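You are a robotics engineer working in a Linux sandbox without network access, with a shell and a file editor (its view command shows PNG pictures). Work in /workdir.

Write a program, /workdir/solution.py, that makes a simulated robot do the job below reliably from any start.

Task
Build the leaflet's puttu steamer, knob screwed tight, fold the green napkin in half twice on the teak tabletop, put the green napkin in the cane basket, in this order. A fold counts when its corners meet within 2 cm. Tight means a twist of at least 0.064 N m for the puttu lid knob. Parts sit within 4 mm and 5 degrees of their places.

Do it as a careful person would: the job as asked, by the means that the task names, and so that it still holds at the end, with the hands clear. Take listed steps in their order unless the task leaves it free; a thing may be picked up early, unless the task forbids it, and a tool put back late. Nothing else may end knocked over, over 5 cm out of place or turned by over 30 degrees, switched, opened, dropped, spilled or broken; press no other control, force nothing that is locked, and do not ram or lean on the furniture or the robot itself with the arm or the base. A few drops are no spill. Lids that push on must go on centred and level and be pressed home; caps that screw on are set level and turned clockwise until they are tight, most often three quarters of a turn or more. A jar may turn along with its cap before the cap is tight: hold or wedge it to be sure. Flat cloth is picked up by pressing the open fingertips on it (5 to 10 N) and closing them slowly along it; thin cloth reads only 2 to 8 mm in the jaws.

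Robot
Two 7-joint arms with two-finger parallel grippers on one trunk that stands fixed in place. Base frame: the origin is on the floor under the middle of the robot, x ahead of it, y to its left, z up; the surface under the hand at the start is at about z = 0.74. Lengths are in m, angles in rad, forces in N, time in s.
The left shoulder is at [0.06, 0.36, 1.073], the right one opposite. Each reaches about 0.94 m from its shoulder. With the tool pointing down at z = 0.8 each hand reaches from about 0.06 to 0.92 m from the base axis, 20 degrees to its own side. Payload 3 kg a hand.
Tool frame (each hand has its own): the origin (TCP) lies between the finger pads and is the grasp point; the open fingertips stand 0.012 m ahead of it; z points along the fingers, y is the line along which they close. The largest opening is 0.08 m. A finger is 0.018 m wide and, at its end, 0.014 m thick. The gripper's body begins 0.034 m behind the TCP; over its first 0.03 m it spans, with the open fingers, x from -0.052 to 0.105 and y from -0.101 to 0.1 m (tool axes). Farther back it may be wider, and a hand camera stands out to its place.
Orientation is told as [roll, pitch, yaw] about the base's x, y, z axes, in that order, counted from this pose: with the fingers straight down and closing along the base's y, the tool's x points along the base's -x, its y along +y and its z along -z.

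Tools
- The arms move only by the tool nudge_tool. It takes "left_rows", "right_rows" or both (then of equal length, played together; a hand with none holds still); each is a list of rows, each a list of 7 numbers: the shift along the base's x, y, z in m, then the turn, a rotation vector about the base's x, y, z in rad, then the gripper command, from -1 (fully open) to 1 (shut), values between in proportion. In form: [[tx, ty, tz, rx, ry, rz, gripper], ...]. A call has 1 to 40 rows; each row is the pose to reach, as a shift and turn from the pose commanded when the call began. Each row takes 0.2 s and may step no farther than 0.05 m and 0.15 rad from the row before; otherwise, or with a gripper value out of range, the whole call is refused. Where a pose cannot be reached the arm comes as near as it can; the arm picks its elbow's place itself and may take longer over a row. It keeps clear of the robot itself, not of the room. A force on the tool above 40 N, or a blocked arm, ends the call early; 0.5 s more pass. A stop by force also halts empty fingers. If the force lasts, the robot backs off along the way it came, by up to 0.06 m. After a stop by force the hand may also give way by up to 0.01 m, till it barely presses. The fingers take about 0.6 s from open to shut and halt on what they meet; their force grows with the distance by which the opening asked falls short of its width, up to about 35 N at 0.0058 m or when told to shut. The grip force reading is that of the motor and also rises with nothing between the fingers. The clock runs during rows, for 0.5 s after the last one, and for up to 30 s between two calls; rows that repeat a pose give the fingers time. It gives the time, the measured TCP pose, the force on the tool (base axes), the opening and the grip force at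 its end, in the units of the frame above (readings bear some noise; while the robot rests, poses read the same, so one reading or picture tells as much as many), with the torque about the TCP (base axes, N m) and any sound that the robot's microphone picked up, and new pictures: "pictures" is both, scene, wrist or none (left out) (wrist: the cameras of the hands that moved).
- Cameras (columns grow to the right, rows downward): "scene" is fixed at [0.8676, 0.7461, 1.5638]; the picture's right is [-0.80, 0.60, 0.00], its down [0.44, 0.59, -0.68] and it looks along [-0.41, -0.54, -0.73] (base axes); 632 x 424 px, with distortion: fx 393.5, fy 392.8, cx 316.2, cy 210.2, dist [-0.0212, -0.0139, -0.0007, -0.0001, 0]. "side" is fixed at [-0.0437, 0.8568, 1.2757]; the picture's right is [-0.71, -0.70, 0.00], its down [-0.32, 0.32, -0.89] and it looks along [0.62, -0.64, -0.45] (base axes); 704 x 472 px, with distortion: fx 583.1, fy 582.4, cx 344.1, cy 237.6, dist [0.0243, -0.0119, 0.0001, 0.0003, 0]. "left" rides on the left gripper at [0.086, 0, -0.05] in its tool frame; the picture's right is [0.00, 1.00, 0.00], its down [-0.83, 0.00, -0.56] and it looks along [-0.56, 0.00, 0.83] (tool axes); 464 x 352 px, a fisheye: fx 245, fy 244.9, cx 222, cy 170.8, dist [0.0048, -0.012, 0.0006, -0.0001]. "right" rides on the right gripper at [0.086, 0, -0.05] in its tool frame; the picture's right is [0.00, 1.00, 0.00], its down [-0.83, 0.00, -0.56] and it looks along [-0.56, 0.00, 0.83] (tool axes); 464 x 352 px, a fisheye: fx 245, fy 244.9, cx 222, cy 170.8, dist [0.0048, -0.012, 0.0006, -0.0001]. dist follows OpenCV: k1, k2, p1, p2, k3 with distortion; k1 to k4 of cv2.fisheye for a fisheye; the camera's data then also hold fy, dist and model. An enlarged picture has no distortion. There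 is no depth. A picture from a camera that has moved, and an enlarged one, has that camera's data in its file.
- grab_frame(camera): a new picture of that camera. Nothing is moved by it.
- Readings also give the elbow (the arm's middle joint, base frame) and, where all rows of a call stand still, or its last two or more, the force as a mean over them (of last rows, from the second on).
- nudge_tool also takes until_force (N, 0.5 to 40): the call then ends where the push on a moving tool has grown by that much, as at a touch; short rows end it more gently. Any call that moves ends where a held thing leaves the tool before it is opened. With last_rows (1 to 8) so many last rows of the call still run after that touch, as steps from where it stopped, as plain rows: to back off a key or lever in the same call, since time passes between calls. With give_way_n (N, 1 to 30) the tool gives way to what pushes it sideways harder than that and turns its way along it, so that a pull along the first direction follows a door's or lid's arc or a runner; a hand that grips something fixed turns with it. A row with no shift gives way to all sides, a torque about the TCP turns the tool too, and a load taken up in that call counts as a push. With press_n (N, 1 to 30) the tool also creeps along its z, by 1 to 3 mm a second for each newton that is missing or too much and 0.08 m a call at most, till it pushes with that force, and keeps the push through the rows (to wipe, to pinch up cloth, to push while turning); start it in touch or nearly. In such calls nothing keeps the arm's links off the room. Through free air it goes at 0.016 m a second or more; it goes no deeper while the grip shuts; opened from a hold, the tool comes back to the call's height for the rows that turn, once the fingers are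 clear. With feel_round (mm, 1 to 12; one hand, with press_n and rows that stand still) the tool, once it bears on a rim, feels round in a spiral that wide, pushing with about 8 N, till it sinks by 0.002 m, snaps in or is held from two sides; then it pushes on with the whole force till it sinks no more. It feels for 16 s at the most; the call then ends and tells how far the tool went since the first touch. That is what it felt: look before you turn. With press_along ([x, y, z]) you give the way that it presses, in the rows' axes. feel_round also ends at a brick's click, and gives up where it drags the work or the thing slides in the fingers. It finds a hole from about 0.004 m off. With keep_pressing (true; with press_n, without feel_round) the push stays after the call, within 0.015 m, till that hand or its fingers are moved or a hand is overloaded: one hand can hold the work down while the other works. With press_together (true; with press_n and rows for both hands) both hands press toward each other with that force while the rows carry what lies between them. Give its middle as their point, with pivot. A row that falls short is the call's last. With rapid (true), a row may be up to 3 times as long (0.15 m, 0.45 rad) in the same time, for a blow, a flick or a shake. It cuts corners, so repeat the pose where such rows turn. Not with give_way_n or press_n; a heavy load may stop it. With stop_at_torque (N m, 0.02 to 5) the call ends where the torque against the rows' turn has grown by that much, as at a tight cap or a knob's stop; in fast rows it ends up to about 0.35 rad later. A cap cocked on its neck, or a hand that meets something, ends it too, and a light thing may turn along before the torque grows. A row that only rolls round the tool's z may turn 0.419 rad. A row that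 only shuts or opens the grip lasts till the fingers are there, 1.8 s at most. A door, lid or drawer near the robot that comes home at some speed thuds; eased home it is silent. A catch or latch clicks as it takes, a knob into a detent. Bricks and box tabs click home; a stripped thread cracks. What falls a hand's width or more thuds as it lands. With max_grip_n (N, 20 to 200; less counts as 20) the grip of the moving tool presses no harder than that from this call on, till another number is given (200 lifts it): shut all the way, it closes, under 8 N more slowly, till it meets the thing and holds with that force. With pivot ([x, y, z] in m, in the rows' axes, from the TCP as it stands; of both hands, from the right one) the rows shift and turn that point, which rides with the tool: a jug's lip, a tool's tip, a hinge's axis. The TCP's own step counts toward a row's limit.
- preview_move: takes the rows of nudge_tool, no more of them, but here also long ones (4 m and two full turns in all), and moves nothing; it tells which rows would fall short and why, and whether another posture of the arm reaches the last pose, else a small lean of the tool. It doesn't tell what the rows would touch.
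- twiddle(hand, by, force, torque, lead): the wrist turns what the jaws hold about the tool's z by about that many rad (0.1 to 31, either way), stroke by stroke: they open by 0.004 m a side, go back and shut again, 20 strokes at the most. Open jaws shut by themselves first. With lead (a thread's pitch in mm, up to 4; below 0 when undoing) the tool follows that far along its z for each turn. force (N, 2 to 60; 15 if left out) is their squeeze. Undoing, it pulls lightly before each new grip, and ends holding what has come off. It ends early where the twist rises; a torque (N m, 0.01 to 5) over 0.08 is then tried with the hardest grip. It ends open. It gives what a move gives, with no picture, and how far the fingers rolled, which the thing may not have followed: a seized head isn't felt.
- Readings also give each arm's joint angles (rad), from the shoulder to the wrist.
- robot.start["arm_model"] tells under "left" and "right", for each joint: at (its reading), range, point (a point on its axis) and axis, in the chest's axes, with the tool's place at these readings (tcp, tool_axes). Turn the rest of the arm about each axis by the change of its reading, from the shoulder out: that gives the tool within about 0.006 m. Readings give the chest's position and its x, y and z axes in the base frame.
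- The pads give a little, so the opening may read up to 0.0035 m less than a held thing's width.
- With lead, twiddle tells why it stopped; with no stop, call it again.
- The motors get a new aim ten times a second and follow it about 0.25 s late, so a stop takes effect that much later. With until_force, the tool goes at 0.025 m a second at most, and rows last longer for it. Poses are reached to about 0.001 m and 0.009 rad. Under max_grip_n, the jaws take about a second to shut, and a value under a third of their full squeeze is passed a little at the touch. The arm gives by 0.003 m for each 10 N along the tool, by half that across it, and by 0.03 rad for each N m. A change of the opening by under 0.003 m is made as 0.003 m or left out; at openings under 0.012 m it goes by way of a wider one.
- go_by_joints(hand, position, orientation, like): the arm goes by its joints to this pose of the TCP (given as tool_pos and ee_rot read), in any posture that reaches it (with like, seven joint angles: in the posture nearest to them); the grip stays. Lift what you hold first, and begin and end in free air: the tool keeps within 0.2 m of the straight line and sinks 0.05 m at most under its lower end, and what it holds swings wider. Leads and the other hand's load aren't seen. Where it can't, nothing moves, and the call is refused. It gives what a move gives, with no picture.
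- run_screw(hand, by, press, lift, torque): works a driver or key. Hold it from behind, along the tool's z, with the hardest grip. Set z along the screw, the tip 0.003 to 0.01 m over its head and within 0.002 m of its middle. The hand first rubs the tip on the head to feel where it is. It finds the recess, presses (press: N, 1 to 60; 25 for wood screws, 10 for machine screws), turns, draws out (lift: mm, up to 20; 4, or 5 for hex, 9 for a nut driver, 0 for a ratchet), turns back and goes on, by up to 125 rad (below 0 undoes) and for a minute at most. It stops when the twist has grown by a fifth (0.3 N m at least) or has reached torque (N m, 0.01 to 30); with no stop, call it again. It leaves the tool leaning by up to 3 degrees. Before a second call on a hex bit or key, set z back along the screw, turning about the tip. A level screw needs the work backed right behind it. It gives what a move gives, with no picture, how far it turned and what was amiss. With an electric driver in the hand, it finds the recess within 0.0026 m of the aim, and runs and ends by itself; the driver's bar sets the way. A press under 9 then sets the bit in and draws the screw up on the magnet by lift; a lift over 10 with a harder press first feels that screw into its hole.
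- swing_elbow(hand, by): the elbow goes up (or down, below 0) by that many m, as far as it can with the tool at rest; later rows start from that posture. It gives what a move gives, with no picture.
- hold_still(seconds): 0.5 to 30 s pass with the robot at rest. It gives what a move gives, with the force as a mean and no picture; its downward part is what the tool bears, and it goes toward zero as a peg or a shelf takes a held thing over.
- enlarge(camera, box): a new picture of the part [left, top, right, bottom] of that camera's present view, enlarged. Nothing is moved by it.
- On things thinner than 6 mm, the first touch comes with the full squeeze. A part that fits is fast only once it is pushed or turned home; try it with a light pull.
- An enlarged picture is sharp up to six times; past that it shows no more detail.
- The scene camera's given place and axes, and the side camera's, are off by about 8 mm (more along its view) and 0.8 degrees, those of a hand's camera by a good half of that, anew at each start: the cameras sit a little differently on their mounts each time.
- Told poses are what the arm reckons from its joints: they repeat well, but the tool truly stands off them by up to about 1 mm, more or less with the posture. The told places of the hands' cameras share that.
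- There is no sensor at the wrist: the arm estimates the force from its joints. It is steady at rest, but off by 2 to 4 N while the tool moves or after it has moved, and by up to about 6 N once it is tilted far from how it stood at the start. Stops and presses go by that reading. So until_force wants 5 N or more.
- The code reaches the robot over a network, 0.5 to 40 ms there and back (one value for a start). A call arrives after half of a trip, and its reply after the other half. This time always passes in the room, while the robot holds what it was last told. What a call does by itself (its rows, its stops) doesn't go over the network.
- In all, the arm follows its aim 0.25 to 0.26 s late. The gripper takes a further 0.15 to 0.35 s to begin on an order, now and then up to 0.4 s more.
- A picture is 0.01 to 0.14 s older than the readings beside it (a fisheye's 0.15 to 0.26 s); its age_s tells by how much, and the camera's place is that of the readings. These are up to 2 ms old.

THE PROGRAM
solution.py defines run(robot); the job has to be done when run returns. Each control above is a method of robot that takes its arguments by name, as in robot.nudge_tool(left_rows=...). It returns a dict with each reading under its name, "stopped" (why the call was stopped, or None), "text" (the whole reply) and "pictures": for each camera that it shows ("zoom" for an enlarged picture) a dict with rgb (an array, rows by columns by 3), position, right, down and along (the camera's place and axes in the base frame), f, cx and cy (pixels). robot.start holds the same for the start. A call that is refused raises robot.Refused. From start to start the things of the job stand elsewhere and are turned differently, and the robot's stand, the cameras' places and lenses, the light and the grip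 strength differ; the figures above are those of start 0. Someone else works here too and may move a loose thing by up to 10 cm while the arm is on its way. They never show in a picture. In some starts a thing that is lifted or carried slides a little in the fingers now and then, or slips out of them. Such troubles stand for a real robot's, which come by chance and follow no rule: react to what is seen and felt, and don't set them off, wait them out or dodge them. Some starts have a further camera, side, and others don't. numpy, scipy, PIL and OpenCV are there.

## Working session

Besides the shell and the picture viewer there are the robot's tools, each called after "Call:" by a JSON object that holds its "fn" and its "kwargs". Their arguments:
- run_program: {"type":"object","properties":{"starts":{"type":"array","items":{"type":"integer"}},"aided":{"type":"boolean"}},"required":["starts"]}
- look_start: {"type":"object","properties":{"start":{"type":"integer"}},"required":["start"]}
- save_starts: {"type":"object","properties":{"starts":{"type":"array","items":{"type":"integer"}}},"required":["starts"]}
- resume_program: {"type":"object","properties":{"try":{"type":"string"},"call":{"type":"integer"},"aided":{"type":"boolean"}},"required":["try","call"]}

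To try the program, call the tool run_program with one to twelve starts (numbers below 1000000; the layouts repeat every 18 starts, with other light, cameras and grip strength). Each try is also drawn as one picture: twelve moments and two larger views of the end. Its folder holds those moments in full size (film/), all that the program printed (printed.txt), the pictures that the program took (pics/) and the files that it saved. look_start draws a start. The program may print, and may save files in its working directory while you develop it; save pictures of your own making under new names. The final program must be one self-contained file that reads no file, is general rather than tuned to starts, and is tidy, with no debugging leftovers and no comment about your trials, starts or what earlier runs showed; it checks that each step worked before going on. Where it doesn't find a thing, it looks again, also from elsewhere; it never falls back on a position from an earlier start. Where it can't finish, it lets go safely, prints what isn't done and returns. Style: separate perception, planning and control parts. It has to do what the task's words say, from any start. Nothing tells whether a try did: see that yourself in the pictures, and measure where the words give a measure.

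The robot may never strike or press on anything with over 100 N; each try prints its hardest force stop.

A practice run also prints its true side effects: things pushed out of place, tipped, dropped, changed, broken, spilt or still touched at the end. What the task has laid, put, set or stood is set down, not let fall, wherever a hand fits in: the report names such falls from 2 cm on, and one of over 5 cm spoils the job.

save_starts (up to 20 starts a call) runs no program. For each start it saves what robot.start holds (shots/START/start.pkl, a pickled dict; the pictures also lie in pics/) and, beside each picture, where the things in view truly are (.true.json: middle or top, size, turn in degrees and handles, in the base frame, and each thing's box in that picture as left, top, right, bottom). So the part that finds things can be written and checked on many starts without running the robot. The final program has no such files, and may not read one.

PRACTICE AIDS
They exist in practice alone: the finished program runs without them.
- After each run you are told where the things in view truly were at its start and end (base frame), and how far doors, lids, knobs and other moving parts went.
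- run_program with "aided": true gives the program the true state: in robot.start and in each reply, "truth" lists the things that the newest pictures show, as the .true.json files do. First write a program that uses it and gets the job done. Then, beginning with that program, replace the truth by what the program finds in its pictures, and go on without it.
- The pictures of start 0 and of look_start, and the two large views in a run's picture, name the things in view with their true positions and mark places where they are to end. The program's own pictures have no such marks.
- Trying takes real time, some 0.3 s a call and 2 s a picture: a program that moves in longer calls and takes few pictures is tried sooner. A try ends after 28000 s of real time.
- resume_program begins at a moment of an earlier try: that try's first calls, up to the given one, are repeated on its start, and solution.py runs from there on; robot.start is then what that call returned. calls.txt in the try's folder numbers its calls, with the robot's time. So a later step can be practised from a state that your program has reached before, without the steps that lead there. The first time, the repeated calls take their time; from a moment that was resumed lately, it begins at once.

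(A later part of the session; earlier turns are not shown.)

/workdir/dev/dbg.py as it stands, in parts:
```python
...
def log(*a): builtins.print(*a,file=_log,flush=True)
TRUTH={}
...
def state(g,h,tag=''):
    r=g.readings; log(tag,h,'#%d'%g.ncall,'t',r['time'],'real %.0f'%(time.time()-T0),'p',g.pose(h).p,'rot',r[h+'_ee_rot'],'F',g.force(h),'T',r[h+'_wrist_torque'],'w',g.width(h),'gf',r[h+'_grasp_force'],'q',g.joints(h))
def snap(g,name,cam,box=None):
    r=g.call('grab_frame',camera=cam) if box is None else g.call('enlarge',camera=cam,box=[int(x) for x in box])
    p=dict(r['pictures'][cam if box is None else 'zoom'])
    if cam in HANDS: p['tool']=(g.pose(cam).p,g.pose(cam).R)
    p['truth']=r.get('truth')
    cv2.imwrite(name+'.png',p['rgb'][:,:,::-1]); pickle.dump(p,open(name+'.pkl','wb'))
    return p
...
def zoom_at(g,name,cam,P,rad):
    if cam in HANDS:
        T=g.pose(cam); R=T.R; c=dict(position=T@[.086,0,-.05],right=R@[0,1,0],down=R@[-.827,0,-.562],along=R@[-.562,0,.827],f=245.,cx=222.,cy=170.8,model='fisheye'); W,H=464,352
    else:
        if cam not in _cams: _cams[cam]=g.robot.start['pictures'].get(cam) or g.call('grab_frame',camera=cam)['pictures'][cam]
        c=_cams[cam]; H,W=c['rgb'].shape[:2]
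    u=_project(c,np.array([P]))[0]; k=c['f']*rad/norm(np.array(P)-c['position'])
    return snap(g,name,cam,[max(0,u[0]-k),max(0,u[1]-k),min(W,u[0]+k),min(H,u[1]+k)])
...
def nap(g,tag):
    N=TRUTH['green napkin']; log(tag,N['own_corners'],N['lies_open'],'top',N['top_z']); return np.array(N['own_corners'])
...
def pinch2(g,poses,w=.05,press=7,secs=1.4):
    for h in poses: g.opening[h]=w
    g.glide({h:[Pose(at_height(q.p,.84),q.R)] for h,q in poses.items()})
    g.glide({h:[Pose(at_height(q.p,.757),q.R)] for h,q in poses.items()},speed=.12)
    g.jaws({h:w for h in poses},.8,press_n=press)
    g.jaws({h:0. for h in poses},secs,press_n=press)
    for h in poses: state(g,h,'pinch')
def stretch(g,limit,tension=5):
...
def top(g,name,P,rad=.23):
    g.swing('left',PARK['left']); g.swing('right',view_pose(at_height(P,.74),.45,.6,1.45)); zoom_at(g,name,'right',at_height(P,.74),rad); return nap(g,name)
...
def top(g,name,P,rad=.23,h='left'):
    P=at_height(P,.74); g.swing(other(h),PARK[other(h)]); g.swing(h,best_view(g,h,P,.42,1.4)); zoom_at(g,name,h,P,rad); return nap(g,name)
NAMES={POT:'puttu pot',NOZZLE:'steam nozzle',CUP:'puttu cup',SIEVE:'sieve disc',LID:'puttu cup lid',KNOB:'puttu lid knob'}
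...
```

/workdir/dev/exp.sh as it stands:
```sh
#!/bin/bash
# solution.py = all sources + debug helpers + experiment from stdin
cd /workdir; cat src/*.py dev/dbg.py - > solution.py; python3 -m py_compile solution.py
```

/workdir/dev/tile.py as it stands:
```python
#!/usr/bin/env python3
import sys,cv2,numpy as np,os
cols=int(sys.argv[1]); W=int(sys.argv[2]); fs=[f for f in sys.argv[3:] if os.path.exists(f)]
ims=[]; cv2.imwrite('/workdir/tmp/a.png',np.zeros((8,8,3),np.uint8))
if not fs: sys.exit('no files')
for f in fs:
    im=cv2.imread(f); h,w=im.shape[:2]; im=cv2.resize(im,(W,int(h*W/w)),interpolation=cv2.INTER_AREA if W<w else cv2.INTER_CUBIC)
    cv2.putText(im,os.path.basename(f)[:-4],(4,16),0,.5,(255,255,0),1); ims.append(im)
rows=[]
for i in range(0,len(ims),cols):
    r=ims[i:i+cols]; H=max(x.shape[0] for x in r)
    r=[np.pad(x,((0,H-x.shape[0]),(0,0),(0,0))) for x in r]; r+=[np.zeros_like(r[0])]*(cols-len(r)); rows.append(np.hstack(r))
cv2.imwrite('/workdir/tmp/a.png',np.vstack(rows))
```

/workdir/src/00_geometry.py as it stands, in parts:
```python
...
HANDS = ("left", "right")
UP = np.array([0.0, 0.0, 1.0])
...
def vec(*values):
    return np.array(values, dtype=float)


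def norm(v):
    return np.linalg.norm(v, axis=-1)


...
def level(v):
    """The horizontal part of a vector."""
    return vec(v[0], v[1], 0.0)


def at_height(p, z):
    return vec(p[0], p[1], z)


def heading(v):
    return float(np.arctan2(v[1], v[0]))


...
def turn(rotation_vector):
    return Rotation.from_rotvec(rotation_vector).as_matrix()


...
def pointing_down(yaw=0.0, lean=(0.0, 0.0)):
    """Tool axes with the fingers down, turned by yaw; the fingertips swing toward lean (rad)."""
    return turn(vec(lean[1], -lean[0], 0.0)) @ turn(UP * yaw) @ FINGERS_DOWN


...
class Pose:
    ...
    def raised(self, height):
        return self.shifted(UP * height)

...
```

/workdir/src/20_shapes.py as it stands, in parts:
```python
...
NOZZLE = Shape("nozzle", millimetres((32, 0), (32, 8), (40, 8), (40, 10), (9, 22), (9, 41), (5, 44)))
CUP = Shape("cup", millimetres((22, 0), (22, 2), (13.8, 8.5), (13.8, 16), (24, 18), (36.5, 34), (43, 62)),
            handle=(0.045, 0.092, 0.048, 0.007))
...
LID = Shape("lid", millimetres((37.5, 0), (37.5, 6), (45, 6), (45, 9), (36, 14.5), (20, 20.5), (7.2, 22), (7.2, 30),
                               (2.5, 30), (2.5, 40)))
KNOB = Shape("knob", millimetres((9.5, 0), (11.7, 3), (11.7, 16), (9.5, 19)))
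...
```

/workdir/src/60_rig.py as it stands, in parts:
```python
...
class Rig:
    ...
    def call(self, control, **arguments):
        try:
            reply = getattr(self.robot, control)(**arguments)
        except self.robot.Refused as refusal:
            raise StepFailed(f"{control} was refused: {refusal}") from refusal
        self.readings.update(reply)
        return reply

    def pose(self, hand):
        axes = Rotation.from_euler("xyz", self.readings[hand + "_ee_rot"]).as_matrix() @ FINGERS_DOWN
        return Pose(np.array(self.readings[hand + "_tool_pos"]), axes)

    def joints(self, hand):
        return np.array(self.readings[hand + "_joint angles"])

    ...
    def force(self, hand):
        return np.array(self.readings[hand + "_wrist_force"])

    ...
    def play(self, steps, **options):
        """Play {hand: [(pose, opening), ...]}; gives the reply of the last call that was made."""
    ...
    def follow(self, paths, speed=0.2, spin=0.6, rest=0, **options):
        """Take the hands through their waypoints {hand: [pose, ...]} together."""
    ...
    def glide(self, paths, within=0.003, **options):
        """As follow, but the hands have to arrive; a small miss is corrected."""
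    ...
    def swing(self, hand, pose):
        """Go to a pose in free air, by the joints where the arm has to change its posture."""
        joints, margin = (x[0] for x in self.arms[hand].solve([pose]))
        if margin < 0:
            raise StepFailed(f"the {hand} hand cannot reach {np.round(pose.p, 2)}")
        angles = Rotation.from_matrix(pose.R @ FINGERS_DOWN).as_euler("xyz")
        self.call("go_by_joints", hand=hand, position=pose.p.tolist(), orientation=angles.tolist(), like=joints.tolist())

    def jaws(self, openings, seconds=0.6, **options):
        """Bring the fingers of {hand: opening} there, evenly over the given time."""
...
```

```bash
cd /workdir; f(){ cat runs/013_start$1/log.txt | sed 's/ q \[.*//; s/ rot \[[^]]*\]//; s/ real [0-9]*//; s/; the commanded pose now.*//; s/ {}//' | grep -v '^choose' | cut -c1-330; }; f 0 | tail -n +9; echo; f 6 | grep -A14 inside; echo;  f 5 | grep -A22 'grasp cup'; f 5 | grep -A8 'grasp lid'; echo; f 9 | head -12
```

```text
  on nozzle foot [0.541 0.308 0.841] yaw -152.0 tilt 0
grasp cup left #25 t 33.8 p [0.4248 0.5262 0.8001] F [1.2 0.5 1. ] T [0.06, 0.2, 0.16] w 0.0136 gf 35.3
  held cup foot [0.392  0.4722 0.97  ] yaw 58.0 tilt 0
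  expected [0.3916 0.472  0.9703]
  over cup foot [0.5408 0.3078 0.895 ] yaw 30.0 tilt 0
  #32 t=40.4 nudge_tool stopped in row 1 (left hand): the force on the tool changed by as much as was asked
cup touch left #32 t 40.4 p [0.596  0.3389 0.9182] F [-0.5 -1.2 -0.6] T [0.17, -0.05, 0.24] w 0.0136 gf 35.1
  touch cup foot [0.5418 0.3078 0.869 ] yaw 30.0 tilt 1
  touch nozzle foot [0.542 0.308 0.841] yaw -152.0 tilt 1
  on pot foot [0.541 0.308 0.75 ] yaw -25.0 tilt 0
  on nozzle foot [0.542 0.308 0.841] yaw -152.0 tilt 0
  on cup foot [0.5418 0.3078 0.868 ] yaw 30.0 tilt 0
  #40 t=48.6 nudge_tool stopped in row 1 (left hand): the force on the tool changed by as much as was asked
floor touch left #40 t 48.6 p [0.5418 0.3076 0.9038] F [1.  0.1 2.3] T [0.07, 0.31, 0.16] w 0.0 gf 27.8
press 10 left #41 t 50.2 p [0.542  0.3076 0.9037] F [ 0.6 -0.8  8.1] T [0.02, 0.35, 0.16] w 0.0 gf 27.2
press 16 left #42 t 51.7 p [0.5423 0.3077 0.9035] F [-1.7 -0.5 16.9] T [-0.01, 0.43, 0.15] w 0.0 gf 27.2
  #43 t=53.2 nudge_tool heard: snap
press 22 left #43 t 53.2 p [0.5421 0.3077 0.9025] F [-5.5  0.  22.3] T [-0.06, 0.42, 0.11] w 0.0 gf 27.5
press 30 left #44 t 54.7 p [0.5424 0.3077 0.9024] F [-6.9  0.4 30.2] T [-0.03, 0.53, 0.11] w 0.0 gf 27.0
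  on pot foot [0.542 0.308 0.75 ] yaw -25.0 tilt 0
  on nozzle foot [0.542 0.308 0.841] yaw -152.0 tilt 0
  on cup foot [0.5428 0.3078 0.867 ] yaw 30.0 tilt 0
grasp sieve left #53 t 64.2 p [0.6585 0.3954 0.7775] F [0.5 1.4 0.2] T [0.03, 0.22, 0.25] w 0.0123 gf 33.4
  held sieve foot [0.659 0.395 0.992] yaw 101.0 tilt 0
  expected [0.6595 0.3949 0.9924]
  #60 t=75.5 nudge_tool stopped in row 1 (left hand): the force on the tool changed by as much as was asked
sieve down left #60 t 75.5 p [0.543  0.308  0.9177] F [ 0.7 -1.1  0.8] T [0.11, 0.34, 0.09] w 0.0123 gf 33.9
  on cup foot [0.5428 0.3078 0.867 ] yaw 30.0 tilt 0
  on sieve foot [0.543 0.308 0.89 ] yaw -47.0 tilt 0
grasp lid left #69 t 89.0 p [0.5638 0.4772 0.7861] F [ 0.5 -0.5  0.6] T [-0.07, 0.28, 0.11] w 0.0145 gf 35.0
  held lid foot [0.564 0.476 0.983] yaw -167.0 tilt 1
  expected [0.5639 0.4768 0.983 ]
  #75 t=96.7 nudge_tool stopped in row 1 (left hand): the force on the tool changed by as much as was asked
lid down left #75 t 96.7 p [0.5426 0.3079 0.96  ] F [-0.1 -0.8 -0.5] T [0.0, 0.16, 0.1] w 0.0149 gf 34.2
  on cup foot [0.5428 0.3078 0.867 ] yaw 30.0 tilt 0
  on lid foot [0.543 0.308 0.923] yaw -73.0 tilt 0
grasp knob left #84 t 107.7 p [0.397  0.3518 0.7673] F [-0.2 -2.6 -0.2] T [0.21, 0.13, 0.19] w 0.0224 gf 33.9
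  held knob foot [0.396  0.352  1.0025] yaw -101.0 tilt 0
  expected [0.3962 0.3517 1.0018]
  over knob foot [0.543  0.308  0.9685] yaw -3.0 tilt 0
  over lid foot [0.543 0.308 0.923] yaw -73.0 tilt 0
  #92 t=115.3 nudge_tool stopped in row 1 (left hand): the force on the tool changed by as much as was asked
knob down left #92 t 115.3 p [0.5433 0.3081 0.9737] F [-0.9  0.2 -0.5] T [-0.05, -0.11, 0.17] w 0.0224 gf 34.0
  touch knob foot [0.543  0.308  0.9565] yaw -3.0 tilt 0
  touch lid foot [0.543 0.308 0.923] yaw -73.0 tilt 0
  #94 t=123.3 twiddle fingers rolled: 3.002 | strokes: 2
twiddle left #94 t 123.3 p [0.5431 0.308  0.9735] F [ 0.  -1.9  2. ] T [0.14, 0.09, 0.08] w 0.0356 gf 0.0
  tw knob foot [0.543  0.308  0.9565] yaw -174.0 tilt 0
  tw lid foot [0.543 0.308 0.923] yaw 173.0 tilt 0
  tw cup foot [0.5428 0.3078 0.867 ] yaw 30.0 tilt 0
  tw nozzle foot [0.542 0.308 0.841] yaw -152.0 tilt 0
  tw pot foot [0.542 0.308 0.75 ] yaw -25.0 tilt 0
  #96 t=139.5 twiddle fingers rolled: 3.002 | strokes: 2
twiddle left #96 t 139.5 p [0.542  0.3077 0.9734] F [-1.2 -0.6  0.5] T [0.05, -0.01, 0.07] w 0.0357 gf 0.0
  tw knob foot [0.542  0.308  0.9565] yaw 14.0 tilt 0
  tw lid foot [0.542 0.308 0.923] yaw 66.0 tilt 0
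  tw cup foot [0.5428 0.3078 0.867 ] yaw 30.0 tilt 0
  tw nozzle foot [0.542 0.308 0.841] yaw -152.0 tilt 0
  tw pot foot [0.542 0.308 0.75 ] yaw -25.0 tilt 0
  #98 t=167.3 twiddle fingers rolled: 6.004 | strokes: 3
twiddle left #98 t 167.3 p [0.5416 0.3074 0.9737] F [0.4 0.2 0.1] T [-0.11, 0.15, 0.25] w 0.0357 gf 0.2
  tw knob foot [0.541  0.308  0.9555] yaw 30.0 tilt 0
  tw lid foot [0.541 0.308 0.923] yaw -109.0 tilt 0
  tw cup foot [0.5428 0.3078 0.867 ] yaw 30.0 tilt 0
  tw nozzle foot [0.542 0.308 0.841] yaw -152.0 tilt 0
  tw pot foot [0.542 0.308 0.75 ] yaw -25.0 tilt 0
  #100 t=194.7 twiddle fingers rolled: 6.004 | strokes: 3
twiddle left #100 t 194.7 p [0.5424 0.3068 0.9741] F [ 1.   0.1 -1.4] T [0.06, 0.14, 0.16] w 0.0357 gf 0.0
  tw knob foot [0.542  0.307  0.9545] yaw 46.0 tilt 0
  tw lid foot [0.542 0.307 0.923] yaw 115.0 tilt 0
  tw cup foot [0.5414 0.3075 0.867 ] yaw 28.0 tilt 0
  tw nozzle foot [0.541 0.307 0.841] yaw -154.0 tilt 0
  tw pot foot [0.542 0.308 0.75 ] yaw -25.0 tilt 0
end

inside left #23 t 56.9 p [0.4516 0.486  0.8002] F [-1.1  0.1  3.4] T [0.07, -0.01, 0.0] w 0.039 gf 0.1
  held cup foot [0.4502 0.4862 0.969 ] yaw -150.0 tilt 1
  over cup foot [0.5288 0.2799 0.894 ] yaw -166.0 tilt 0
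  #29 t=63.2 nudge_tool stopped in row 1 (left hand): the force on the tool changed by as much as was asked
cup touch left #29 t 63.2 p [0.5292 0.28   0.919 ] F [1.3 0.8 1.4] T [-0.04, 0.05, 0.09] w 0.0396 gf 0.1
  touch cup foot [0.5298 0.2799 0.868 ] yaw -166.0 tilt 0
  touch nozzle foot [0.53  0.28  0.841] yaw -137.0 tilt 0
press 10 left #31 t 64.8 p [0.5297 0.28   0.919 ] F [-1.2  1.4  9.4] T [-0.08, 0.09, 0.05] w 0.0396 gf 0.0
  press cup foot [0.5298 0.2799 0.868 ] yaw -166.0 tilt 0
press 16 left #33 t 66.4 p [0.53   0.2798 0.9189] F [-1.6  2.7 13.8] T [-0.06, 0.11, 0.06] w 0.0396 gf 0.1
  press cup foot [0.5298 0.2799 0.868 ] yaw -166.0 tilt 0
press 22 left #35 t 67.9 p [0.5302 0.2796 0.9187] F [-3.8  3.3 22. ] T [0.01, 0.19, 0.09] w 0.0396 gf 0.1
  press cup foot [0.5308 0.2799 0.868 ] yaw -166.0 tilt 0
  #37 t=69.5 nudge_tool heard: snap
press 30 left #37 t 69.5 p [0.5303 0.2798 0.9179] F [-7.4  4.4 31.5] T [-0.03, 0.3, 0.08] w 0.0396 gf 0.0

grasp cup left #25 t 34.8 p [0.4966 0.6502 0.8094] F [ 0.2 -2.7  4.4] T [-0.4, 0.49, -0.15] w 0.0062 gf 31.7
  held cup foot [0.4858 0.6186 0.96  ] yaw 25.0 tilt 11
  expected [0.4848 0.6157 0.9605]
  over cup foot [0.5748 0.4328 0.895 ] yaw 30.0 tilt 10
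  #33 t=40.9 nudge_tool stopped in row 1 (left hand): the force on the tool changed by as much as was asked
cup touch left #33 t 40.9 p [0.5836 0.4672 0.9514] F [ 0.4  0.7 -0.7] T [-0.11, 0.07, 0.07] w 0.0044 gf 43.0
  touch cup foot [0.5748 0.4328 0.891 ] yaw 30.0 tilt 10
  touch nozzle foot [0.574 0.429 0.841] yaw -166.0 tilt 0
press 10 left #35 t 42.4 p [0.5841 0.4678 0.9504] F [0.4 2.  8.4] T [-0.12, 0.2, -0.13] w 0.0044 gf 43.0
  press cup foot [0.5758 0.4328 0.89  ] yaw 30.0 tilt 9
press 16 left #37 t 44.0 p [0.5845 0.4684 0.9493] F [ 1.   3.6 13.4] T [-0.3, 0.12, -0.14] w 0.0044 gf 42.7
  press cup foot [0.5758 0.4328 0.889 ] yaw 30.0 tilt 8
press 22 left #39 t 45.5 p [0.5856 0.4689 0.9468] F [ 0.7  4.6 20.2] T [-0.38, 0.06, -0.16] w 0.0048 gf 43.5
  press cup foot [0.5758 0.4328 0.887 ] yaw 30.0 tilt 5
press 30 left #41 t 47.0 p [0.5866 0.4701 0.9432] F [ 0.7  7.8 25.7] T [-0.62, 0.06, -0.11] w 0.0062 gf 43.0
  press cup foot [0.5768 0.4318 0.886 ] yaw 30.0 tilt 1
  on pot foot [0.574 0.429 0.75 ] yaw 26.0 tilt 0
  on nozzle foot [0.574 0.428 0.841] yaw -165.0 tilt 0
  on cup foot [0.588  0.4302 0.868 ] yaw 58.0 tilt 28
grasp sieve left #52 t 59.8 p [0.7142 0.5136 0.7772] F [1.8 0.8 0.5] T [-0.28, 0.17, -0.01] w 0.012 gf 41.6
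  held sieve foot [0.715 0.511 0.992] yaw -10.0 tilt 0
  expected [0.7153 0.5113 0.9924]
  #59 t=66.7 nudge_tool stopped in row 1 (left hand): the force on the tool changed by as much as was asked
grasp lid left #68 t 77.4 p [0.6794 0.6371 0.7844] F [0.2 1.7 0.9] T [-0.21, -0.11, 0.05] w 0.0 gf 33.1
  held lid foot [0.617 0.576 0.75 ] yaw -44.0 tilt 0
  expected [0.6809 0.6373 0.9851]
lid down left #74 t 84.4 p [0.5876 0.4295 0.9382] F [ 1.9 -0.5  0.3] T [0.1, 0.06, -0.03] w 0.0 gf 33.7
  on cup foot [0.5797 0.4297 0.869 ] yaw 45.0 tilt 11
  on lid foot [0.617 0.576 0.75 ] yaw -44.0 tilt 0
grasp knob left #83 t 96.0 p [0.4448 0.5264 0.7664] F [ 0.3 -0.3  0.8] T [0.1, 0.08, 0.06] w 0.0226 gf 42.6
  held knob foot [0.445  0.525  1.0035] yaw 91.0 tilt 0
  expected [0.445  0.5248 1.0025]

variant 3
 right #1 t 2.4 p [0.4491 0.1764 0.9801] F [-1.3 -3.5  0.8] T [0.36, -0.02, -0.1] w 0.08 gf 0.1
grasp nozzle left #8 t 10.1 p [0.4268 0.366  0.7897] F [0.3 0.4 1.2] T [-0.18, 0.09, 0.06] w 0.0 gf 30.3
  held nozzle foot [0.474 0.428 0.75 ] yaw 100.0 tilt 0
  expected [0.4272 0.3667 0.9798]
nozzle down left #16 t 18.9 p [0.5715 0.3672 0.8681] F [ 1.5  0.8 -0.1] T [-0.19, 0.29, 0.21] w 0.0 gf 29.7
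  on pot foot [0.572 0.367 0.75 ] yaw 49.0 tilt 0
  on nozzle foot [0.474 0.428 0.75 ] yaw 100.0 tilt 0
grasp cup left #25 t 29.4 p [0.4496 0.5207 0.8011] F [ 1.1  0.4 -0.2] T [0.0, 0.15, 0.31] w 0.0135 gf 38.7
  held cup foot [0.5084 0.5237 0.969 ] yaw -176.0 tilt 0
  expected [0.5081 0.5238 0.9683]
  over cup foot [0.4738 0.4278 0.804 ] yaw 30.0 tilt 0
```

```bash
cd /workdir
cp tmp/e.py tmp/e_asm.py; sed -n 88,95p runs/013_start0/calls.txt | cut -c1-150
cat > tmp/e.py <<'E'
@guarded
def run(g):
    L='left'; g.opening[L]=0
    def rel():
        g.call('grab_frame',camera='left'); k,l,c,n=[TRUTH[NAMES[S]] for S in (KNOB,LID,CUP,NOZZLE)]
        return 'knob %d lid %d rel %d cup %d noz %d dz %.3f'%(k['yaw'],l['yaw'],(l['yaw']-k['yaw'])%360,c['yaw'],n['yaw'],k['centre'][2]-l['centre'][2])
    def back():
        p=g.pose(L); g.jaws({L:.04}); a=g.joints(L)[6]-(g.arms[L].low[6]+.3)
        a=(g.joints(L)[6]-(g.arms[L].high[6]-.3)) if sign<0 else a
        n=int(abs(a)/.4)+1; p=g.pose(L)
        g.play({L:[(Pose(p.p,turn(UP*abs(a)*(i+1)/n)@p.R),.04) for i in range(n)]}); g.jaws({L:0},.8); state(g,L,'regrip')
    q0=g.joints(L)[6]; log(rel(),g.arms[L].low[6],g.arms[L].high[6],q0); sign=1
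    def stroke(press,step,n,**k):
        nonlocal sign
        for i in range(n):
            p=g.pose(L); q=g.joints(L)[6]
            if min(g.arms[L].high[6]-q if sign>0 else q-g.arms[L].low[6],9)<step+.3: back(); p=g.pose(L); q=g.joints(L)[6]
            m=int(step/.3)+1
            g.play({L:[(Pose(p.p,turn(-UP*step*(j+1)/m)@p.R),0) for j in range(m)]},press_n=press,**k)
            sign=np.sign(g.joints(L)[6]-q); r=g.readings
            log('press',press,'Tz',r['left_wrist_torque'][2],'Fz',r['left_wrist_force'][2],'z',r['left_tool_pos'][2],'q7 %.2f'%g.joints(L)[6],rel())
    stroke(6,.9,14); stroke(6,.4,8)
    for n in (10,15,20,28): stroke(n,.4,4)
E
dev/exp.sh < tmp/e.py
```

```text
88 112.9 s go_by_joints
89 113.8 s nudge_tool
90 113.8 s enlarge
91 113.9 s grab_frame
92 115.3 s nudge_tool
93 115.3 s enlarge
94 123.3 s twiddle
95 123.4 s enlarge
```

Call:
{"fn": "resume_program", "kwargs": {"try": "013_start0", "call": 92, "aided": true}}

```text
start 0: the program ran to its end; ended at 125 s after 12 calls; force stops 0; side effects: none; picture: runs/014_start0/film.png
truly, at the start (base frame, m): puttu pot middle [0.541, 0.308, 0.799], turned -25.0 degrees; steam nozzle middle [0.374, 0.277, 0.772], turned 92.0 degrees; sieve disc middle [0.659, 0.395, 0.764], turned 101.0 degrees; puttu cup lid middle [0.563, 0.477, 0.77], turned -167.0 degrees; puttu cup middle [0.405, 0.494, 0.781], turned 59.0 degrees; puttu lid knob middle [0.397, 0.352, 0.759], turned -100.0 degrees; green napkin middle [0.493, -0.021, 0.764], its own corners [[0.524, -0.028, 0.741], [0.47, 0.065, 0.741], [0.427, 0.028, 0.757], [0.575, -0.16, 0.754]], 18% lying open; teak tabletop top [0.685, 0.003, 0.74], turned -90.0 degrees; cane basket top [0.485, -0.307, 0.745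], turned -97.0 degrees; yellow prep board middle [0.497, 0.361, 0.745], turned -88.0 degrees; puttu steamer leaflet middle [0.845, 0.402, 0.873], turned -75.0 degrees; cane basket middle [0.485, -0.307, 0.757], turned -97.0 degrees
truly, at the end (base frame, m): puttu pot middle [0.542, 0.308, 0.799], turned -25.0 degrees; steam nozzle middle [0.543, 0.308, 0.863], turned -152.0 degrees; sieve disc middle [0.543, 0.308, 0.904], turned -47.0 degrees; puttu cup lid middle [0.543, 0.308, 0.943], turned -73.0 degrees; puttu cup middle [0.564, 0.32, 0.898], turned 30.0 degrees; puttu lid knob middle [0.543, 0.308, 0.965], turned 151.0 degrees; green napkin middle [0.493, -0.021, 0.764], its own corners [[0.524, -0.028, 0.741], [0.47, 0.065, 0.741], [0.427, 0.028, 0.757], [0.575, -0.16, 0.754]], 18% lying open; teak tabletop top [0.685, 0.003, 0.74], turned -90.0 degrees; cane basket top [0.485, -0.307, 0.745], turned -97.0 degrees; yellow prep board middle [0.497, 0.361, 0.745], turned -88.0 degrees; puttu steamer leaflet middle [0.845, 0.402, 0.873], turned -75.0 degrees
```

```bash
cd /workdir; cat runs/014_start0/log.txt | cut -c1-220
```

```text
knob -3 lid -73 rel 290 cup 30 noz -152 dz 0.023 -3.64774 2.07694 0.843
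press 6 Tz 0.06 Fz 7.0 z 0.9732 q7 -0.05 knob -54 lid -73 rel 341 cup 30 noz -152 dz 0.023
press 6 Tz 0.08 Fz 4.6 z 0.973 q7 -0.95 knob -105 lid -73 rel 32 cup 30 noz -152 dz 0.023
press 6 Tz 0.22 Fz 4.9 z 0.9729 q7 -1.85 knob -157 lid -73 rel 84 cup 30 noz -152 dz 0.022
press 6 Tz 0.33 Fz 6.1 z 0.9729 q7 -2.75 knob 151 lid -73 rel 136 cup 30 noz -152 dz 0.022
Traceback (most recent call last):
  File "solution.py", line 332, in call
    reply = getattr(self.robot, control)(**arguments)
Refused: row 1 steps farther than a row can; nothing moved

The above exception was the direct cause of the following exception:

Traceback (most recent call last):
  File "solution.py", line 468, in run
    try: f(g)
         ~^^^
  File "solution.py", line 532, in run
    stroke(6,.9,14); stroke(6,.4,8)
    ~~~~~~^^^^^^^^^
  File "solution.py", line 527, in stroke
    if min(g.arms[L].high[6]-q if sign>0 else q-g.arms[L].low[6],9)<step+.3: back(); p=g.pose(L); q=g.joints(L)[6]
                                                                             ~~~~^^
  File "solution.py", line 521, in back
    g.play({L:[(Pose(p.p,turn(UP*abs(a)*(i+1)/n)@p.R),.04) for i in range(n)]}); g.jaws({L:0},.8); state(g,L,'regrip')
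    ~~~~~~^^^^^^^^^^^^^^^^^^^^^^^^^^^^^^^^^^^^^^^^^^^^^^^^^^^^^^^^^^^^^^^^^^^^^
  File "solution.py", line 366, in play
    reply = self.call("nudge_tool", **{hand + "_rows": r[:count].tolist() for hand, r in rows.items()}, **options)
  File "solution.py", line 425, in call
    r=_call(s,control,**k); _note(r); s.ncall=getattr(s,'ncall',0)+1
  File "solution.py", line 334, in call
    raise StepFailed(f"{control} was refused: {refusal}") from refusal
<run_path>.StepFailed: nudge_tool was refused: row 1 steps farther than a row can; nothing moved

end real 196
```

```bash
cd /workdir; sed -i 's/n=int(abs(a)\/.4)+1/n=int(abs(a)\/.145)+1/' tmp/e.py; dev/exp.sh < tmp/e.py
```

```text
(no output)
```

Call:
{"fn": "resume_program", "kwargs": {"try": "013_start0", "call": 92, "aided": true}}

```text
start 0: the program ran to its end; ended at 206 s after 93 calls; force stops 0; side effects: puttu knob is still touched; picture: runs/015_start0/film.png
truly, at the start (base frame, m): puttu pot middle [0.541, 0.308, 0.799], turned -25.0 degrees; steam nozzle middle [0.374, 0.277, 0.772], turned 92.0 degrees; sieve disc middle [0.659, 0.395, 0.764], turned 101.0 degrees; puttu cup lid middle [0.563, 0.477, 0.77], turned -167.0 degrees; puttu cup middle [0.405, 0.494, 0.781], turned 59.0 degrees; puttu lid knob middle [0.397, 0.352, 0.759], turned -100.0 degrees; green napkin middle [0.493, -0.021, 0.764], its own corners [[0.524, -0.028, 0.741], [0.47, 0.065, 0.741], [0.427, 0.028, 0.757], [0.575, -0.16, 0.754]], 18% lying open; teak tabletop top [0.685, 0.003, 0.74], turned -90.0 degrees; cane basket top [0.485, -0.307, 0.745], turned -97.0 degrees; yellow prep board middle [0.497, 0.361, 0.745], turned -88.0 degrees; puttu steamer leaflet middle [0.845, 0.402, 0.873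], turned -75.0 degrees; cane basket middle [0.485, -0.307, 0.757], turned -97.0 degrees
truly, at the end (base frame, m): puttu pot middle [0.549, 0.308, 0.799], turned -36.0 degrees; steam nozzle middle [0.55, 0.309, 0.863], turned 52.0 degrees; puttu cup lid middle [0.551, 0.308, 0.943], turned 118.0 degrees; puttu cup middle [0.536, 0.289, 0.898], turned -126.0 degrees; puttu lid knob middle [0.551, 0.308, 0.963], turned -171.0 degrees; green napkin middle [0.493, -0.021, 0.764], its own corners [[0.524, -0.028, 0.741], [0.47, 0.065, 0.741], [0.427, 0.028, 0.757], [0.575, -0.16, 0.754]], 18% lying open; teak tabletop top [0.685, 0.003, 0.74], turned -90.0 degrees; cane basket top [0.485, -0.307, 0.745], turned -97.0 degrees; yellow prep board middle [0.497, 0.361, 0.745], turned -88.0 degrees; puttu steamer leaflet middle [0.845, 0.402, 0.873], turned -75.0 degrees
```

```bash
cd /workdir; cat runs/015_start0/log.txt | cut -c1-150
```

```text
knob -3 lid -73 rel 290 cup 30 noz -152 dz 0.023 -3.64774 2.07694 0.843
press 6 Tz 0.06 Fz 7.0 z 0.9732 q7 -0.05 knob -54 lid -73 rel 341 cup 30 noz -152 dz 0.023
press 6 Tz 0.08 Fz 4.6 z 0.973 q7 -0.95 knob -105 lid -73 rel 32 cup 30 noz -152 dz 0.023
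press 6 Tz 0.22 Fz 4.9 z 0.9729 q7 -1.85 knob -157 lid -73 rel 84 cup 30 noz -152 dz 0.022
press 6 Tz 0.33 Fz 6.1 z 0.9729 q7 -2.75 knob 151 lid -73 rel 136 cup 30 noz -152 dz 0.022
regrip left #13 t 132.6 real 39 p [0.5437 0.3075 0.9735] rot [-0.005, -0.004, 1.668] F [-0.2  0.5 -0.2] T [-0.04, 0.32, 0.01] w 0.0227 gf 34.3 q [ 0.0
press 6 Tz 0.1 Fz 4.7 z 0.9733 q7 0.87 knob 99 lid -74 rel 187 cup 30 noz -152 dz 0.022
press 6 Tz 0.07 Fz 6.7 z 0.9731 q7 -0.04 knob 48 lid -74 rel 238 cup 30 noz -152 dz 0.022
press 6 Tz 0.01 Fz 5.0 z 0.973 q7 -0.94 knob -4 lid -74 rel 290 cup 30 noz -153 dz 0.022
press 6 Tz 0.07 Fz 5.8 z 0.9728 q7 -1.83 knob -55 lid -74 rel 341 cup 29 noz -153 dz 0.022
press 6 Tz 0.07 Fz 6.5 z 0.9726 q7 -2.72 knob -107 lid -74 rel 33 cup 29 noz -153 dz 0.022
regrip left #27 t 151.7 real 82 p [0.5451 0.3073 0.9727] rot [0.002, 0.007, 1.667] F [-1.4 -1.  -1.2] T [0.14, -0.07, 0.1] w 0.0226 gf 34.7 q [ 0.023 
press 6 Tz 0.11 Fz 6.6 z 0.9723 q7 0.86 knob -159 lid -74 rel 85 cup 29 noz -153 dz 0.022
press 6 Tz 0.02 Fz 4.2 z 0.9719 q7 -0.04 knob 150 lid -74 rel 136 cup 29 noz -153 dz 0.021
press 6 Tz 0.14 Fz 5.5 z 0.9719 q7 -0.93 knob 99 lid -74 rel 187 cup 29 noz -153 dz 0.021
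press 6 Tz 0.11 Fz 3.4 z 0.9717 q7 -1.82 knob 47 lid -74 rel 239 cup 29 noz -153 dz 0.021
press 6 Tz 0.12 Fz 7.4 z 0.9714 q7 -2.72 knob -4 lid -74 rel 290 cup 29 noz -153 dz 0.021
press 6 Tz 0.03 Fz 4.2 z 0.9714 q7 -3.13 knob -28 lid -74 rel 314 cup 29 noz -153 dz 0.021
regrip left #43 t 171.5 real 130 p [0.5453 0.3069 0.9713] rot [-0.001, 0.009, 1.663] F [ 0.2 -0.1 -1. ] T [0.01, 0.23, 0.13] w 0.0228 gf 34.5 q [ 0.01
press 6 Tz 0.13 Fz 8.5 z 0.9711 q7 1.35 knob -51 lid -75 rel 336 cup 29 noz -153 dz 0.021
press 6 Tz 0.26 Fz 5.4 z 0.971 q7 0.95 knob -74 lid -75 rel 359 cup 29 noz -153 dz 0.021
press 6 Tz 0.06 Fz 5.2 z 0.971 q7 0.56 knob -96 lid -75 rel 21 cup 29 noz -153 dz 0.021
press 6 Tz 0.08 Fz 7.5 z 0.971 q7 0.16 knob -119 lid -75 rel 44 cup 29 noz -153 dz 0.021
press 6 Tz 0.08 Fz 5.6 z 0.9708 q7 -0.23 knob -142 lid -75 rel 67 cup 29 noz -153 dz 0.020
press 6 Tz 0.18 Fz 7.7 z 0.9707 q7 -0.63 knob -165 lid -75 rel 90 cup 29 noz -153 dz 0.020
press 6 Tz 0.05 Fz 4.0 z 0.9707 q7 -1.03 knob 172 lid -75 rel 113 cup 29 noz -153 dz 0.020
press 10 Tz 0.16 Fz 11.3 z 0.9706 q7 -1.42 knob 149 lid -75 rel 136 cup 29 noz -153 dz 0.020
press 10 Tz 0.09 Fz 11.6 z 0.9705 q7 -1.83 knob 126 lid -75 rel 159 cup 29 noz -153 dz 0.020
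press 10 Tz 0.02 Fz 6.1 z 0.9707 q7 -2.22 knob 103 lid -75 rel 182 cup 29 noz -153 dz 0.020
press 10 Tz 0.09 Fz 12.1 z 0.9706 q7 -2.62 knob 80 lid -75 rel 205 cup 29 noz -153 dz 0.020
press 15 Tz 0.04 Fz 13.6 z 0.9705 q7 -3.02 knob 57 lid -75 rel 228 cup 29 noz -153 dz 0.020
regrip left #71 t 195.4 real 195 p [0.5463 0.3077 0.9705] rot [-0.003, 0.009, 1.656] F [-0.7 -0.7 -0.6] T [0.1, 0.18, 0.14] w 0.0226 gf 34.6 q [ 0.028
press 15 Tz 0.17 Fz 16.7 z 0.9704 q7 1.36 knob 34 lid -75 rel 251 cup 29 noz -153 dz 0.020
press 15 Tz -0.02 Fz 13.0 z 0.9703 q7 0.96 knob 12 lid -75 rel 273 cup 28 noz -154 dz 0.020
press 15 Tz 0.21 Fz 14.1 z 0.9697 q7 0.56 knob -11 lid -81 rel 290 cup 22 noz -160 dz 0.020
press 20 Tz 0.26 Fz 20.0 z 0.9696 q7 0.17 knob -34 lid -104 rel 290 cup 0 noz 178 dz 0.020
press 20 Tz 0.41 Fz 19.2 z 0.9694 q7 -0.23 knob -56 lid -126 rel 290 cup -22 noz 155 dz 0.020
press 20 Tz 0.48 Fz 20.0 z 0.9693 q7 -0.63 knob -78 lid -148 rel 290 cup -44 noz 134 dz 0.020
press 20 Tz 0.31 Fz 20.0 z 0.969 q7 -1.02 knob -99 lid -169 rel 290 cup -63 noz 115 dz 0.020
press 28 Tz 0.41 Fz 22.6 z 0.9669 q7 -1.42 knob -108 lid -179 rel 289 cup -73 noz 105 dz 0.020
press 28 Tz 0.43 Fz 27.8 z 0.9669 q7 -1.80 knob -126 lid 164 rel 290 cup -82 noz 96 dz 0.020
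press 28 Tz 0.35 Fz 28.0 z 0.967 q7 -2.21 knob -149 lid 141 rel 290 cup -104 noz 74 dz 0.020
press 28 Tz 0.39 Fz 27.4 z 0.9668 q7 -2.61 knob -171 lid 118 rel 289 cup -126 noz 52 dz 0.020
end real 244
```

```bash
cd /workdir
cat > tmp/e.py <<'E'
@guarded
def run(g):
    X0,Y=.245,.075
    Rl,Rr=pointing_down(-np.pi/2),pointing_down(np.pi/2)
    c=top(g,'t0',[.55,Y]); g.swing('left',Pose(vec(.45,.25,.95),Rl)); g.swing('right',Pose(vec(.38,-.1,.95),Rr))
    pinch2(g,{'left':Pose(c[2]+vec(.012,-.014,0),Rl),'right':Pose(c[1]+vec(.012,.014,0),Rr)})
    def both(path,s,**k): g.glide({'left':[Pose(vec(u,Y+s/2,z),Rl) for u,z in path],'right':[Pose(vec(u,Y-s/2,z),Rr) for u,z in path]},**k)
    for it in range(2):
        both([(.45,.9),(.55,1.12)],.25)
        s=stretch(g,.34,4)-.015
        zoom_at(g,'s%d'%it,'side',[.55,Y,.95],.3); nap(g,'s')
        both([(.68,1.09),(.63,1.04),(.45,.86),(.35,.78),(.31,.762)],s,speed=.15)
        snap(g,'ll%d'%it,'left'); snap(g,'lr%d'%it,'right'); nap(g,'l')
        g.jaws({'left':.04,'right':.04})
        g.glide({h:[g.pose(h).raised(.2)] for h in HANDS})
        c=top(g,'t%d'%(it+1),[.48,Y]); log('call',g.ncall)
        if TRUTH['green napkin']['lies_open']>.93 or it: break
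        far=c[np.argsort(c[:,0])[2:]]; far=far[np.argsort(-far[:,1])]
        g.swing('left',Pose(vec(.55,.25,.95),Rl)); g.swing('right',Pose(vec(.55,-.1,.95),Rr))
        pinch2(g,{'left':Pose(far[0]+vec(-.012,-.014,0),Rl),'right':Pose(far[1]+vec(-.012,.014,0),Rr)})
E
dev/exp.sh < tmp/e.py
```

```text
(no output)
```

Call:
{"fn": "resume_program", "kwargs": {"try": "009_start4", "call": 38, "aided": true}}

```text
start 4: the program ran to its end; ended at 90 s after 10 calls; force stops 1, the hardest at 45 N; side effects: green napkin is still touched; picture: runs/016_start4/film.png
truly, at the start (base frame, m): puttu pot middle [0.436, 0.377, 0.799], turned -89.0 degrees; steam nozzle middle [0.293, 0.362, 0.772], turned -133.0 degrees; sieve disc middle [0.595, 0.319, 0.764], turned 137.0 degrees; puttu cup lid middle [0.579, 0.486, 0.77], turned -108.0 degrees; puttu cup middle [0.362, 0.573, 0.781], turned 54.0 degrees; puttu lid knob middle [0.3, 0.446, 0.759], turned 91.0 degrees; green napkin middle [0.431, 0.057, 0.762], its own corners [[0.456, 0.057, 0.741], [0.423, 0.158, 0.741], [0.382, 0.112, 0.771], [0.447, -0.089, 0.741]], 23% lying open; teak tabletop top [0.635, 0.103, 0.74], turned -90.0 degrees; cane basket top [0.417, -0.27, 0.745], turned -77.0 degrees; yellow prep board middle [0.435, 0.437, 0.745], turned -89.0 degrees; puttu steamer leaflet middle [0.785, 0.503, 0.873], turned -97.0 degrees
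truly, at the end (base frame, m): puttu pot middle [0.436, 0.377, 0.799], turned -89.0 degrees; steam nozzle middle [0.293, 0.362, 0.772], turned -133.0 degrees; sieve disc middle [0.595, 0.319, 0.764], turned 137.0 degrees; puttu cup lid middle [0.579, 0.486, 0.77], turned -108.0 degrees; puttu cup middle [0.362, 0.573, 0.781], turned 54.0 degrees; puttu lid knob middle [0.3, 0.446, 0.759], turned 91.0 degrees; green napkin middle [0.517, 0.119, 0.787], its own corners [[0.657, -0.045, 0.75], [0.444, -0.027, 0.884], [0.432, 0.293, 0.807], [0.586, 0.236, 0.741]], 40% lying open; teak tabletop top [0.635, 0.103, 0.74], turned -90.0 degrees; cane basket top [0.417, -0.27, 0.745], turned -77.0 degrees; cane basket middle [0.417, -0.27, 0.757], turned -77.0 degrees; yellow prep board middle [0.435, 0.437, 0.745], turned -89.0 degrees
```

```bash
cd /workdir/runs/016_start4; cat log.txt | sed 's/ q \[.*//' | cut -c1-170; python3 ../../dev/tile.py 4 400 t0.png s0.png ll0.png lr0.png t1.png s1.png ll1.png t2.png
```

```text
t0 [[0.703, -0.051, 0.768], [0.378, 0.023, 0.741], [0.467, 0.224, 0.744], [0.706, 0.199, 0.741]] 0.63 top 0.778
pinch left #9 t 88.4 real 48 p [0.4793 0.2106 0.7536] rot [0.005, -0.002, -1.571] F [-1.9 -2.1  6.3] T [0.05, -0.12, -0.01] w 0.0019 gf 42.6
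pinch right #9 t 88.4 real 48 p [0.391  0.0373 0.7529] rot [-0.011, -0.004, 1.569] F [-0.1  1.9  7. ] T [-0.17, -0.29, 0.08] w 0.0019 gf 42.8
  #10 t=90.1 nudge_tool stopped in row 6 (left hand): the force on the tool passed its limit at 45 N (the readings are from after the stop); the commanded pose is now the
Traceback (most recent call last):
  File "solution.py", line 468, in run
    try: f(g)
         ~^^^
  File "solution.py", line 519, in run
    both([(.45,.9),(.55,1.12)],.25)
    ~~~~^^^^^^^^^^^^^^^^^^^^^^^^^^^
  File "solution.py", line 517, in both
    def both(path,s,**k): g.glide({'left':[Pose(vec(u,Y+s/2,z),Rl) for u,z in path],'right':[Pose(vec(u,Y-s/2,z),Rr) for u,z in path]},**k)
                          ~~~~~~~^^^^^^^^^^^^^^^^^^^^^^^^^^^^^^^^^^^^^^^^^^^^^^^^^^^^^^^^^^^^^^^^^^^^^^^^^^^^^^^^^^^^^^^^^^^^^^^^^^^^^^^^^^
  File "solution.py", line 393, in glide
    raise StepFailed(f"a hand did not get to its place ({reply['stopped'] or 'out of reach'})")
<run_path>.StepFailed: a hand did not get to its place (stopped in row 6 (left hand): the force on the tool passed its limit at 45 N (the readings are from after the stop

end real 56
```

View /workdir/tmp/a.png

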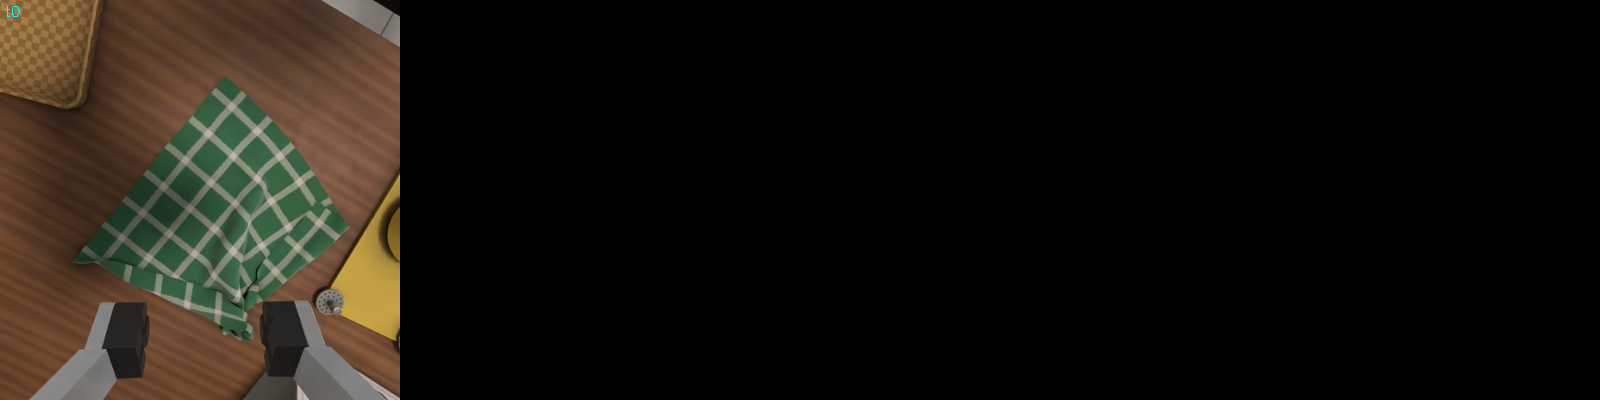

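```bash
cd /workdir
cat >> dev/dbg.py <<'E'
HOLD={'left':pointing_down(-np.pi/2),'right':pointing_down(np.pi/2)}
def pair(mid,s,ang=0.):
    T=turn(UP*ang); return {h:Pose(np.array(mid)+T@vec(0,k*s/2,0),T@HOLD[h]) for h,k in (('left',1),('right',-1))}
def pairpath(g,steps,**k):
    P=[pair(*x) for x in steps]; g.glide({h:[p[h] for p in P] for h in HANDS},**k)
def sep(g): return norm(g.pose('left').p-g.pose('right').p)
def taut(g,mid,limit):
    P=pair(mid,limit); r=g.follow({h:[P[h]] for h in HANDS},speed=.012,until_force=5); log('taut',sep(g),g.force('left'),g.force('right'),r['stopped']); return sep(g)
def hover2(g,poses,z=.92):
    for h in poses: g.swing(h,Pose(at_height(poses[h].p,z),poses[h].R))
E
cat > tmp/e.py <<'E'
@guarded
def run(g):
    X0,Y=.245,.05
    g.call('grab_frame',camera='scene'); c=top(g,'t0',[.55,Y])
    a,b=c[1]+vec(.016,.010,0),c[0]+vec(-.014,.016,0)   # left near, right far
    ang=heading(a-b)-np.pi/2; mid=at_height((a+b)/2,.76); s=norm(level(a-b)); log(ang,s)
    P=pair(mid,s,ang); hover2(g,P); pinch2(g,P); snap(g,'pl','left'); snap(g,'pr','right'); nap(g,'p')
    s=min(s,.26)
    pairpath(g,[(mid+UP*.15,s,ang),(mid+UP*.36,s,ang)]+[((mid+UP*.36)*(1-t)+t*vec(X0+.12,Y,1.12),s,ang*(1-t)) for t in (.25,.5,.75,1)])
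    s=taut(g,vec(X0+.12,Y,1.12),.34)-.012
    zoom_at(g,'s','side',[X0+.12,Y,.95],.3); nap(g,'s')
    pairpath(g,[(vec(X0+x,Y,z),s) for x,z in [(0,1.1),(.0,1.05),(.07,1.03),(.22,.88),(.31,.79),(.35,.762)]],speed=.15)
    snap(g,'ll','left'); snap(g,'lr','right'); nap(g,'l')
    g.jaws({'left':.04,'right':.04}); snap(g,'ol','left')
    g.glide({h:[g.pose(h).raised(.2)] for h in HANDS})
    c=top(g,'t1',[.43,Y]); log('call',g.ncall)
E
dev/exp.sh < tmp/e.py
```

```text
(no output)
```

Call:
{"fn": "resume_program", "kwargs": {"try": "009_start4", "call": 38, "aided": true}}

```text
start 4: the program ran to its end; ended at 115 s after 26 calls; force stops 0; side effects: none; picture: runs/017_start4/film.png
truly, at the start (base frame, m): puttu pot middle [0.436, 0.377, 0.799], turned -89.0 degrees; steam nozzle middle [0.293, 0.362, 0.772], turned -133.0 degrees; sieve disc middle [0.595, 0.319, 0.764], turned 137.0 degrees; puttu cup lid middle [0.579, 0.486, 0.77], turned -108.0 degrees; puttu cup middle [0.362, 0.573, 0.781], turned 54.0 degrees; puttu lid knob middle [0.3, 0.446, 0.759], turned 91.0 degrees; green napkin middle [0.431, 0.057, 0.762], its own corners [[0.456, 0.057, 0.741], [0.423, 0.158, 0.741], [0.382, 0.112, 0.771], [0.447, -0.089, 0.741]], 23% lying open; teak tabletop top [0.635, 0.103, 0.74], turned -90.0 degrees; cane basket top [0.417, -0.27, 0.745], turned -77.0 degrees; yellow prep board middle [0.435, 0.437, 0.745], turned -89.0 degrees; puttu steamer leaflet middle [0.785, 0.503, 0.873], turned -97.0 degrees
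truly, at the end (base frame, m): puttu pot middle [0.436, 0.377, 0.799], turned -89.0 degrees; steam nozzle middle [0.293, 0.362, 0.772], turned -133.0 degrees; sieve disc middle [0.595, 0.319, 0.764], turned 137.0 degrees; puttu cup lid middle [0.579, 0.486, 0.77], turned -108.0 degrees; puttu cup middle [0.362, 0.573, 0.781], turned 54.0 degrees; puttu lid knob middle [0.3, 0.446, 0.759], turned 91.0 degrees; green napkin middle [0.461, 0.028, 0.743], its own corners [[0.616, -0.106, 0.768], [0.6, 0.2, 0.76], [0.271, 0.186, 0.742], [0.344, -0.103, 0.741]], 83% lying open; teak tabletop top [0.635, 0.103, 0.74], turned -90.0 degrees; cane basket top [0.417, -0.27, 0.745], turned -77.0 degrees; cane basket middle [0.417, -0.27, 0.757], turned -77.0 degrees
```

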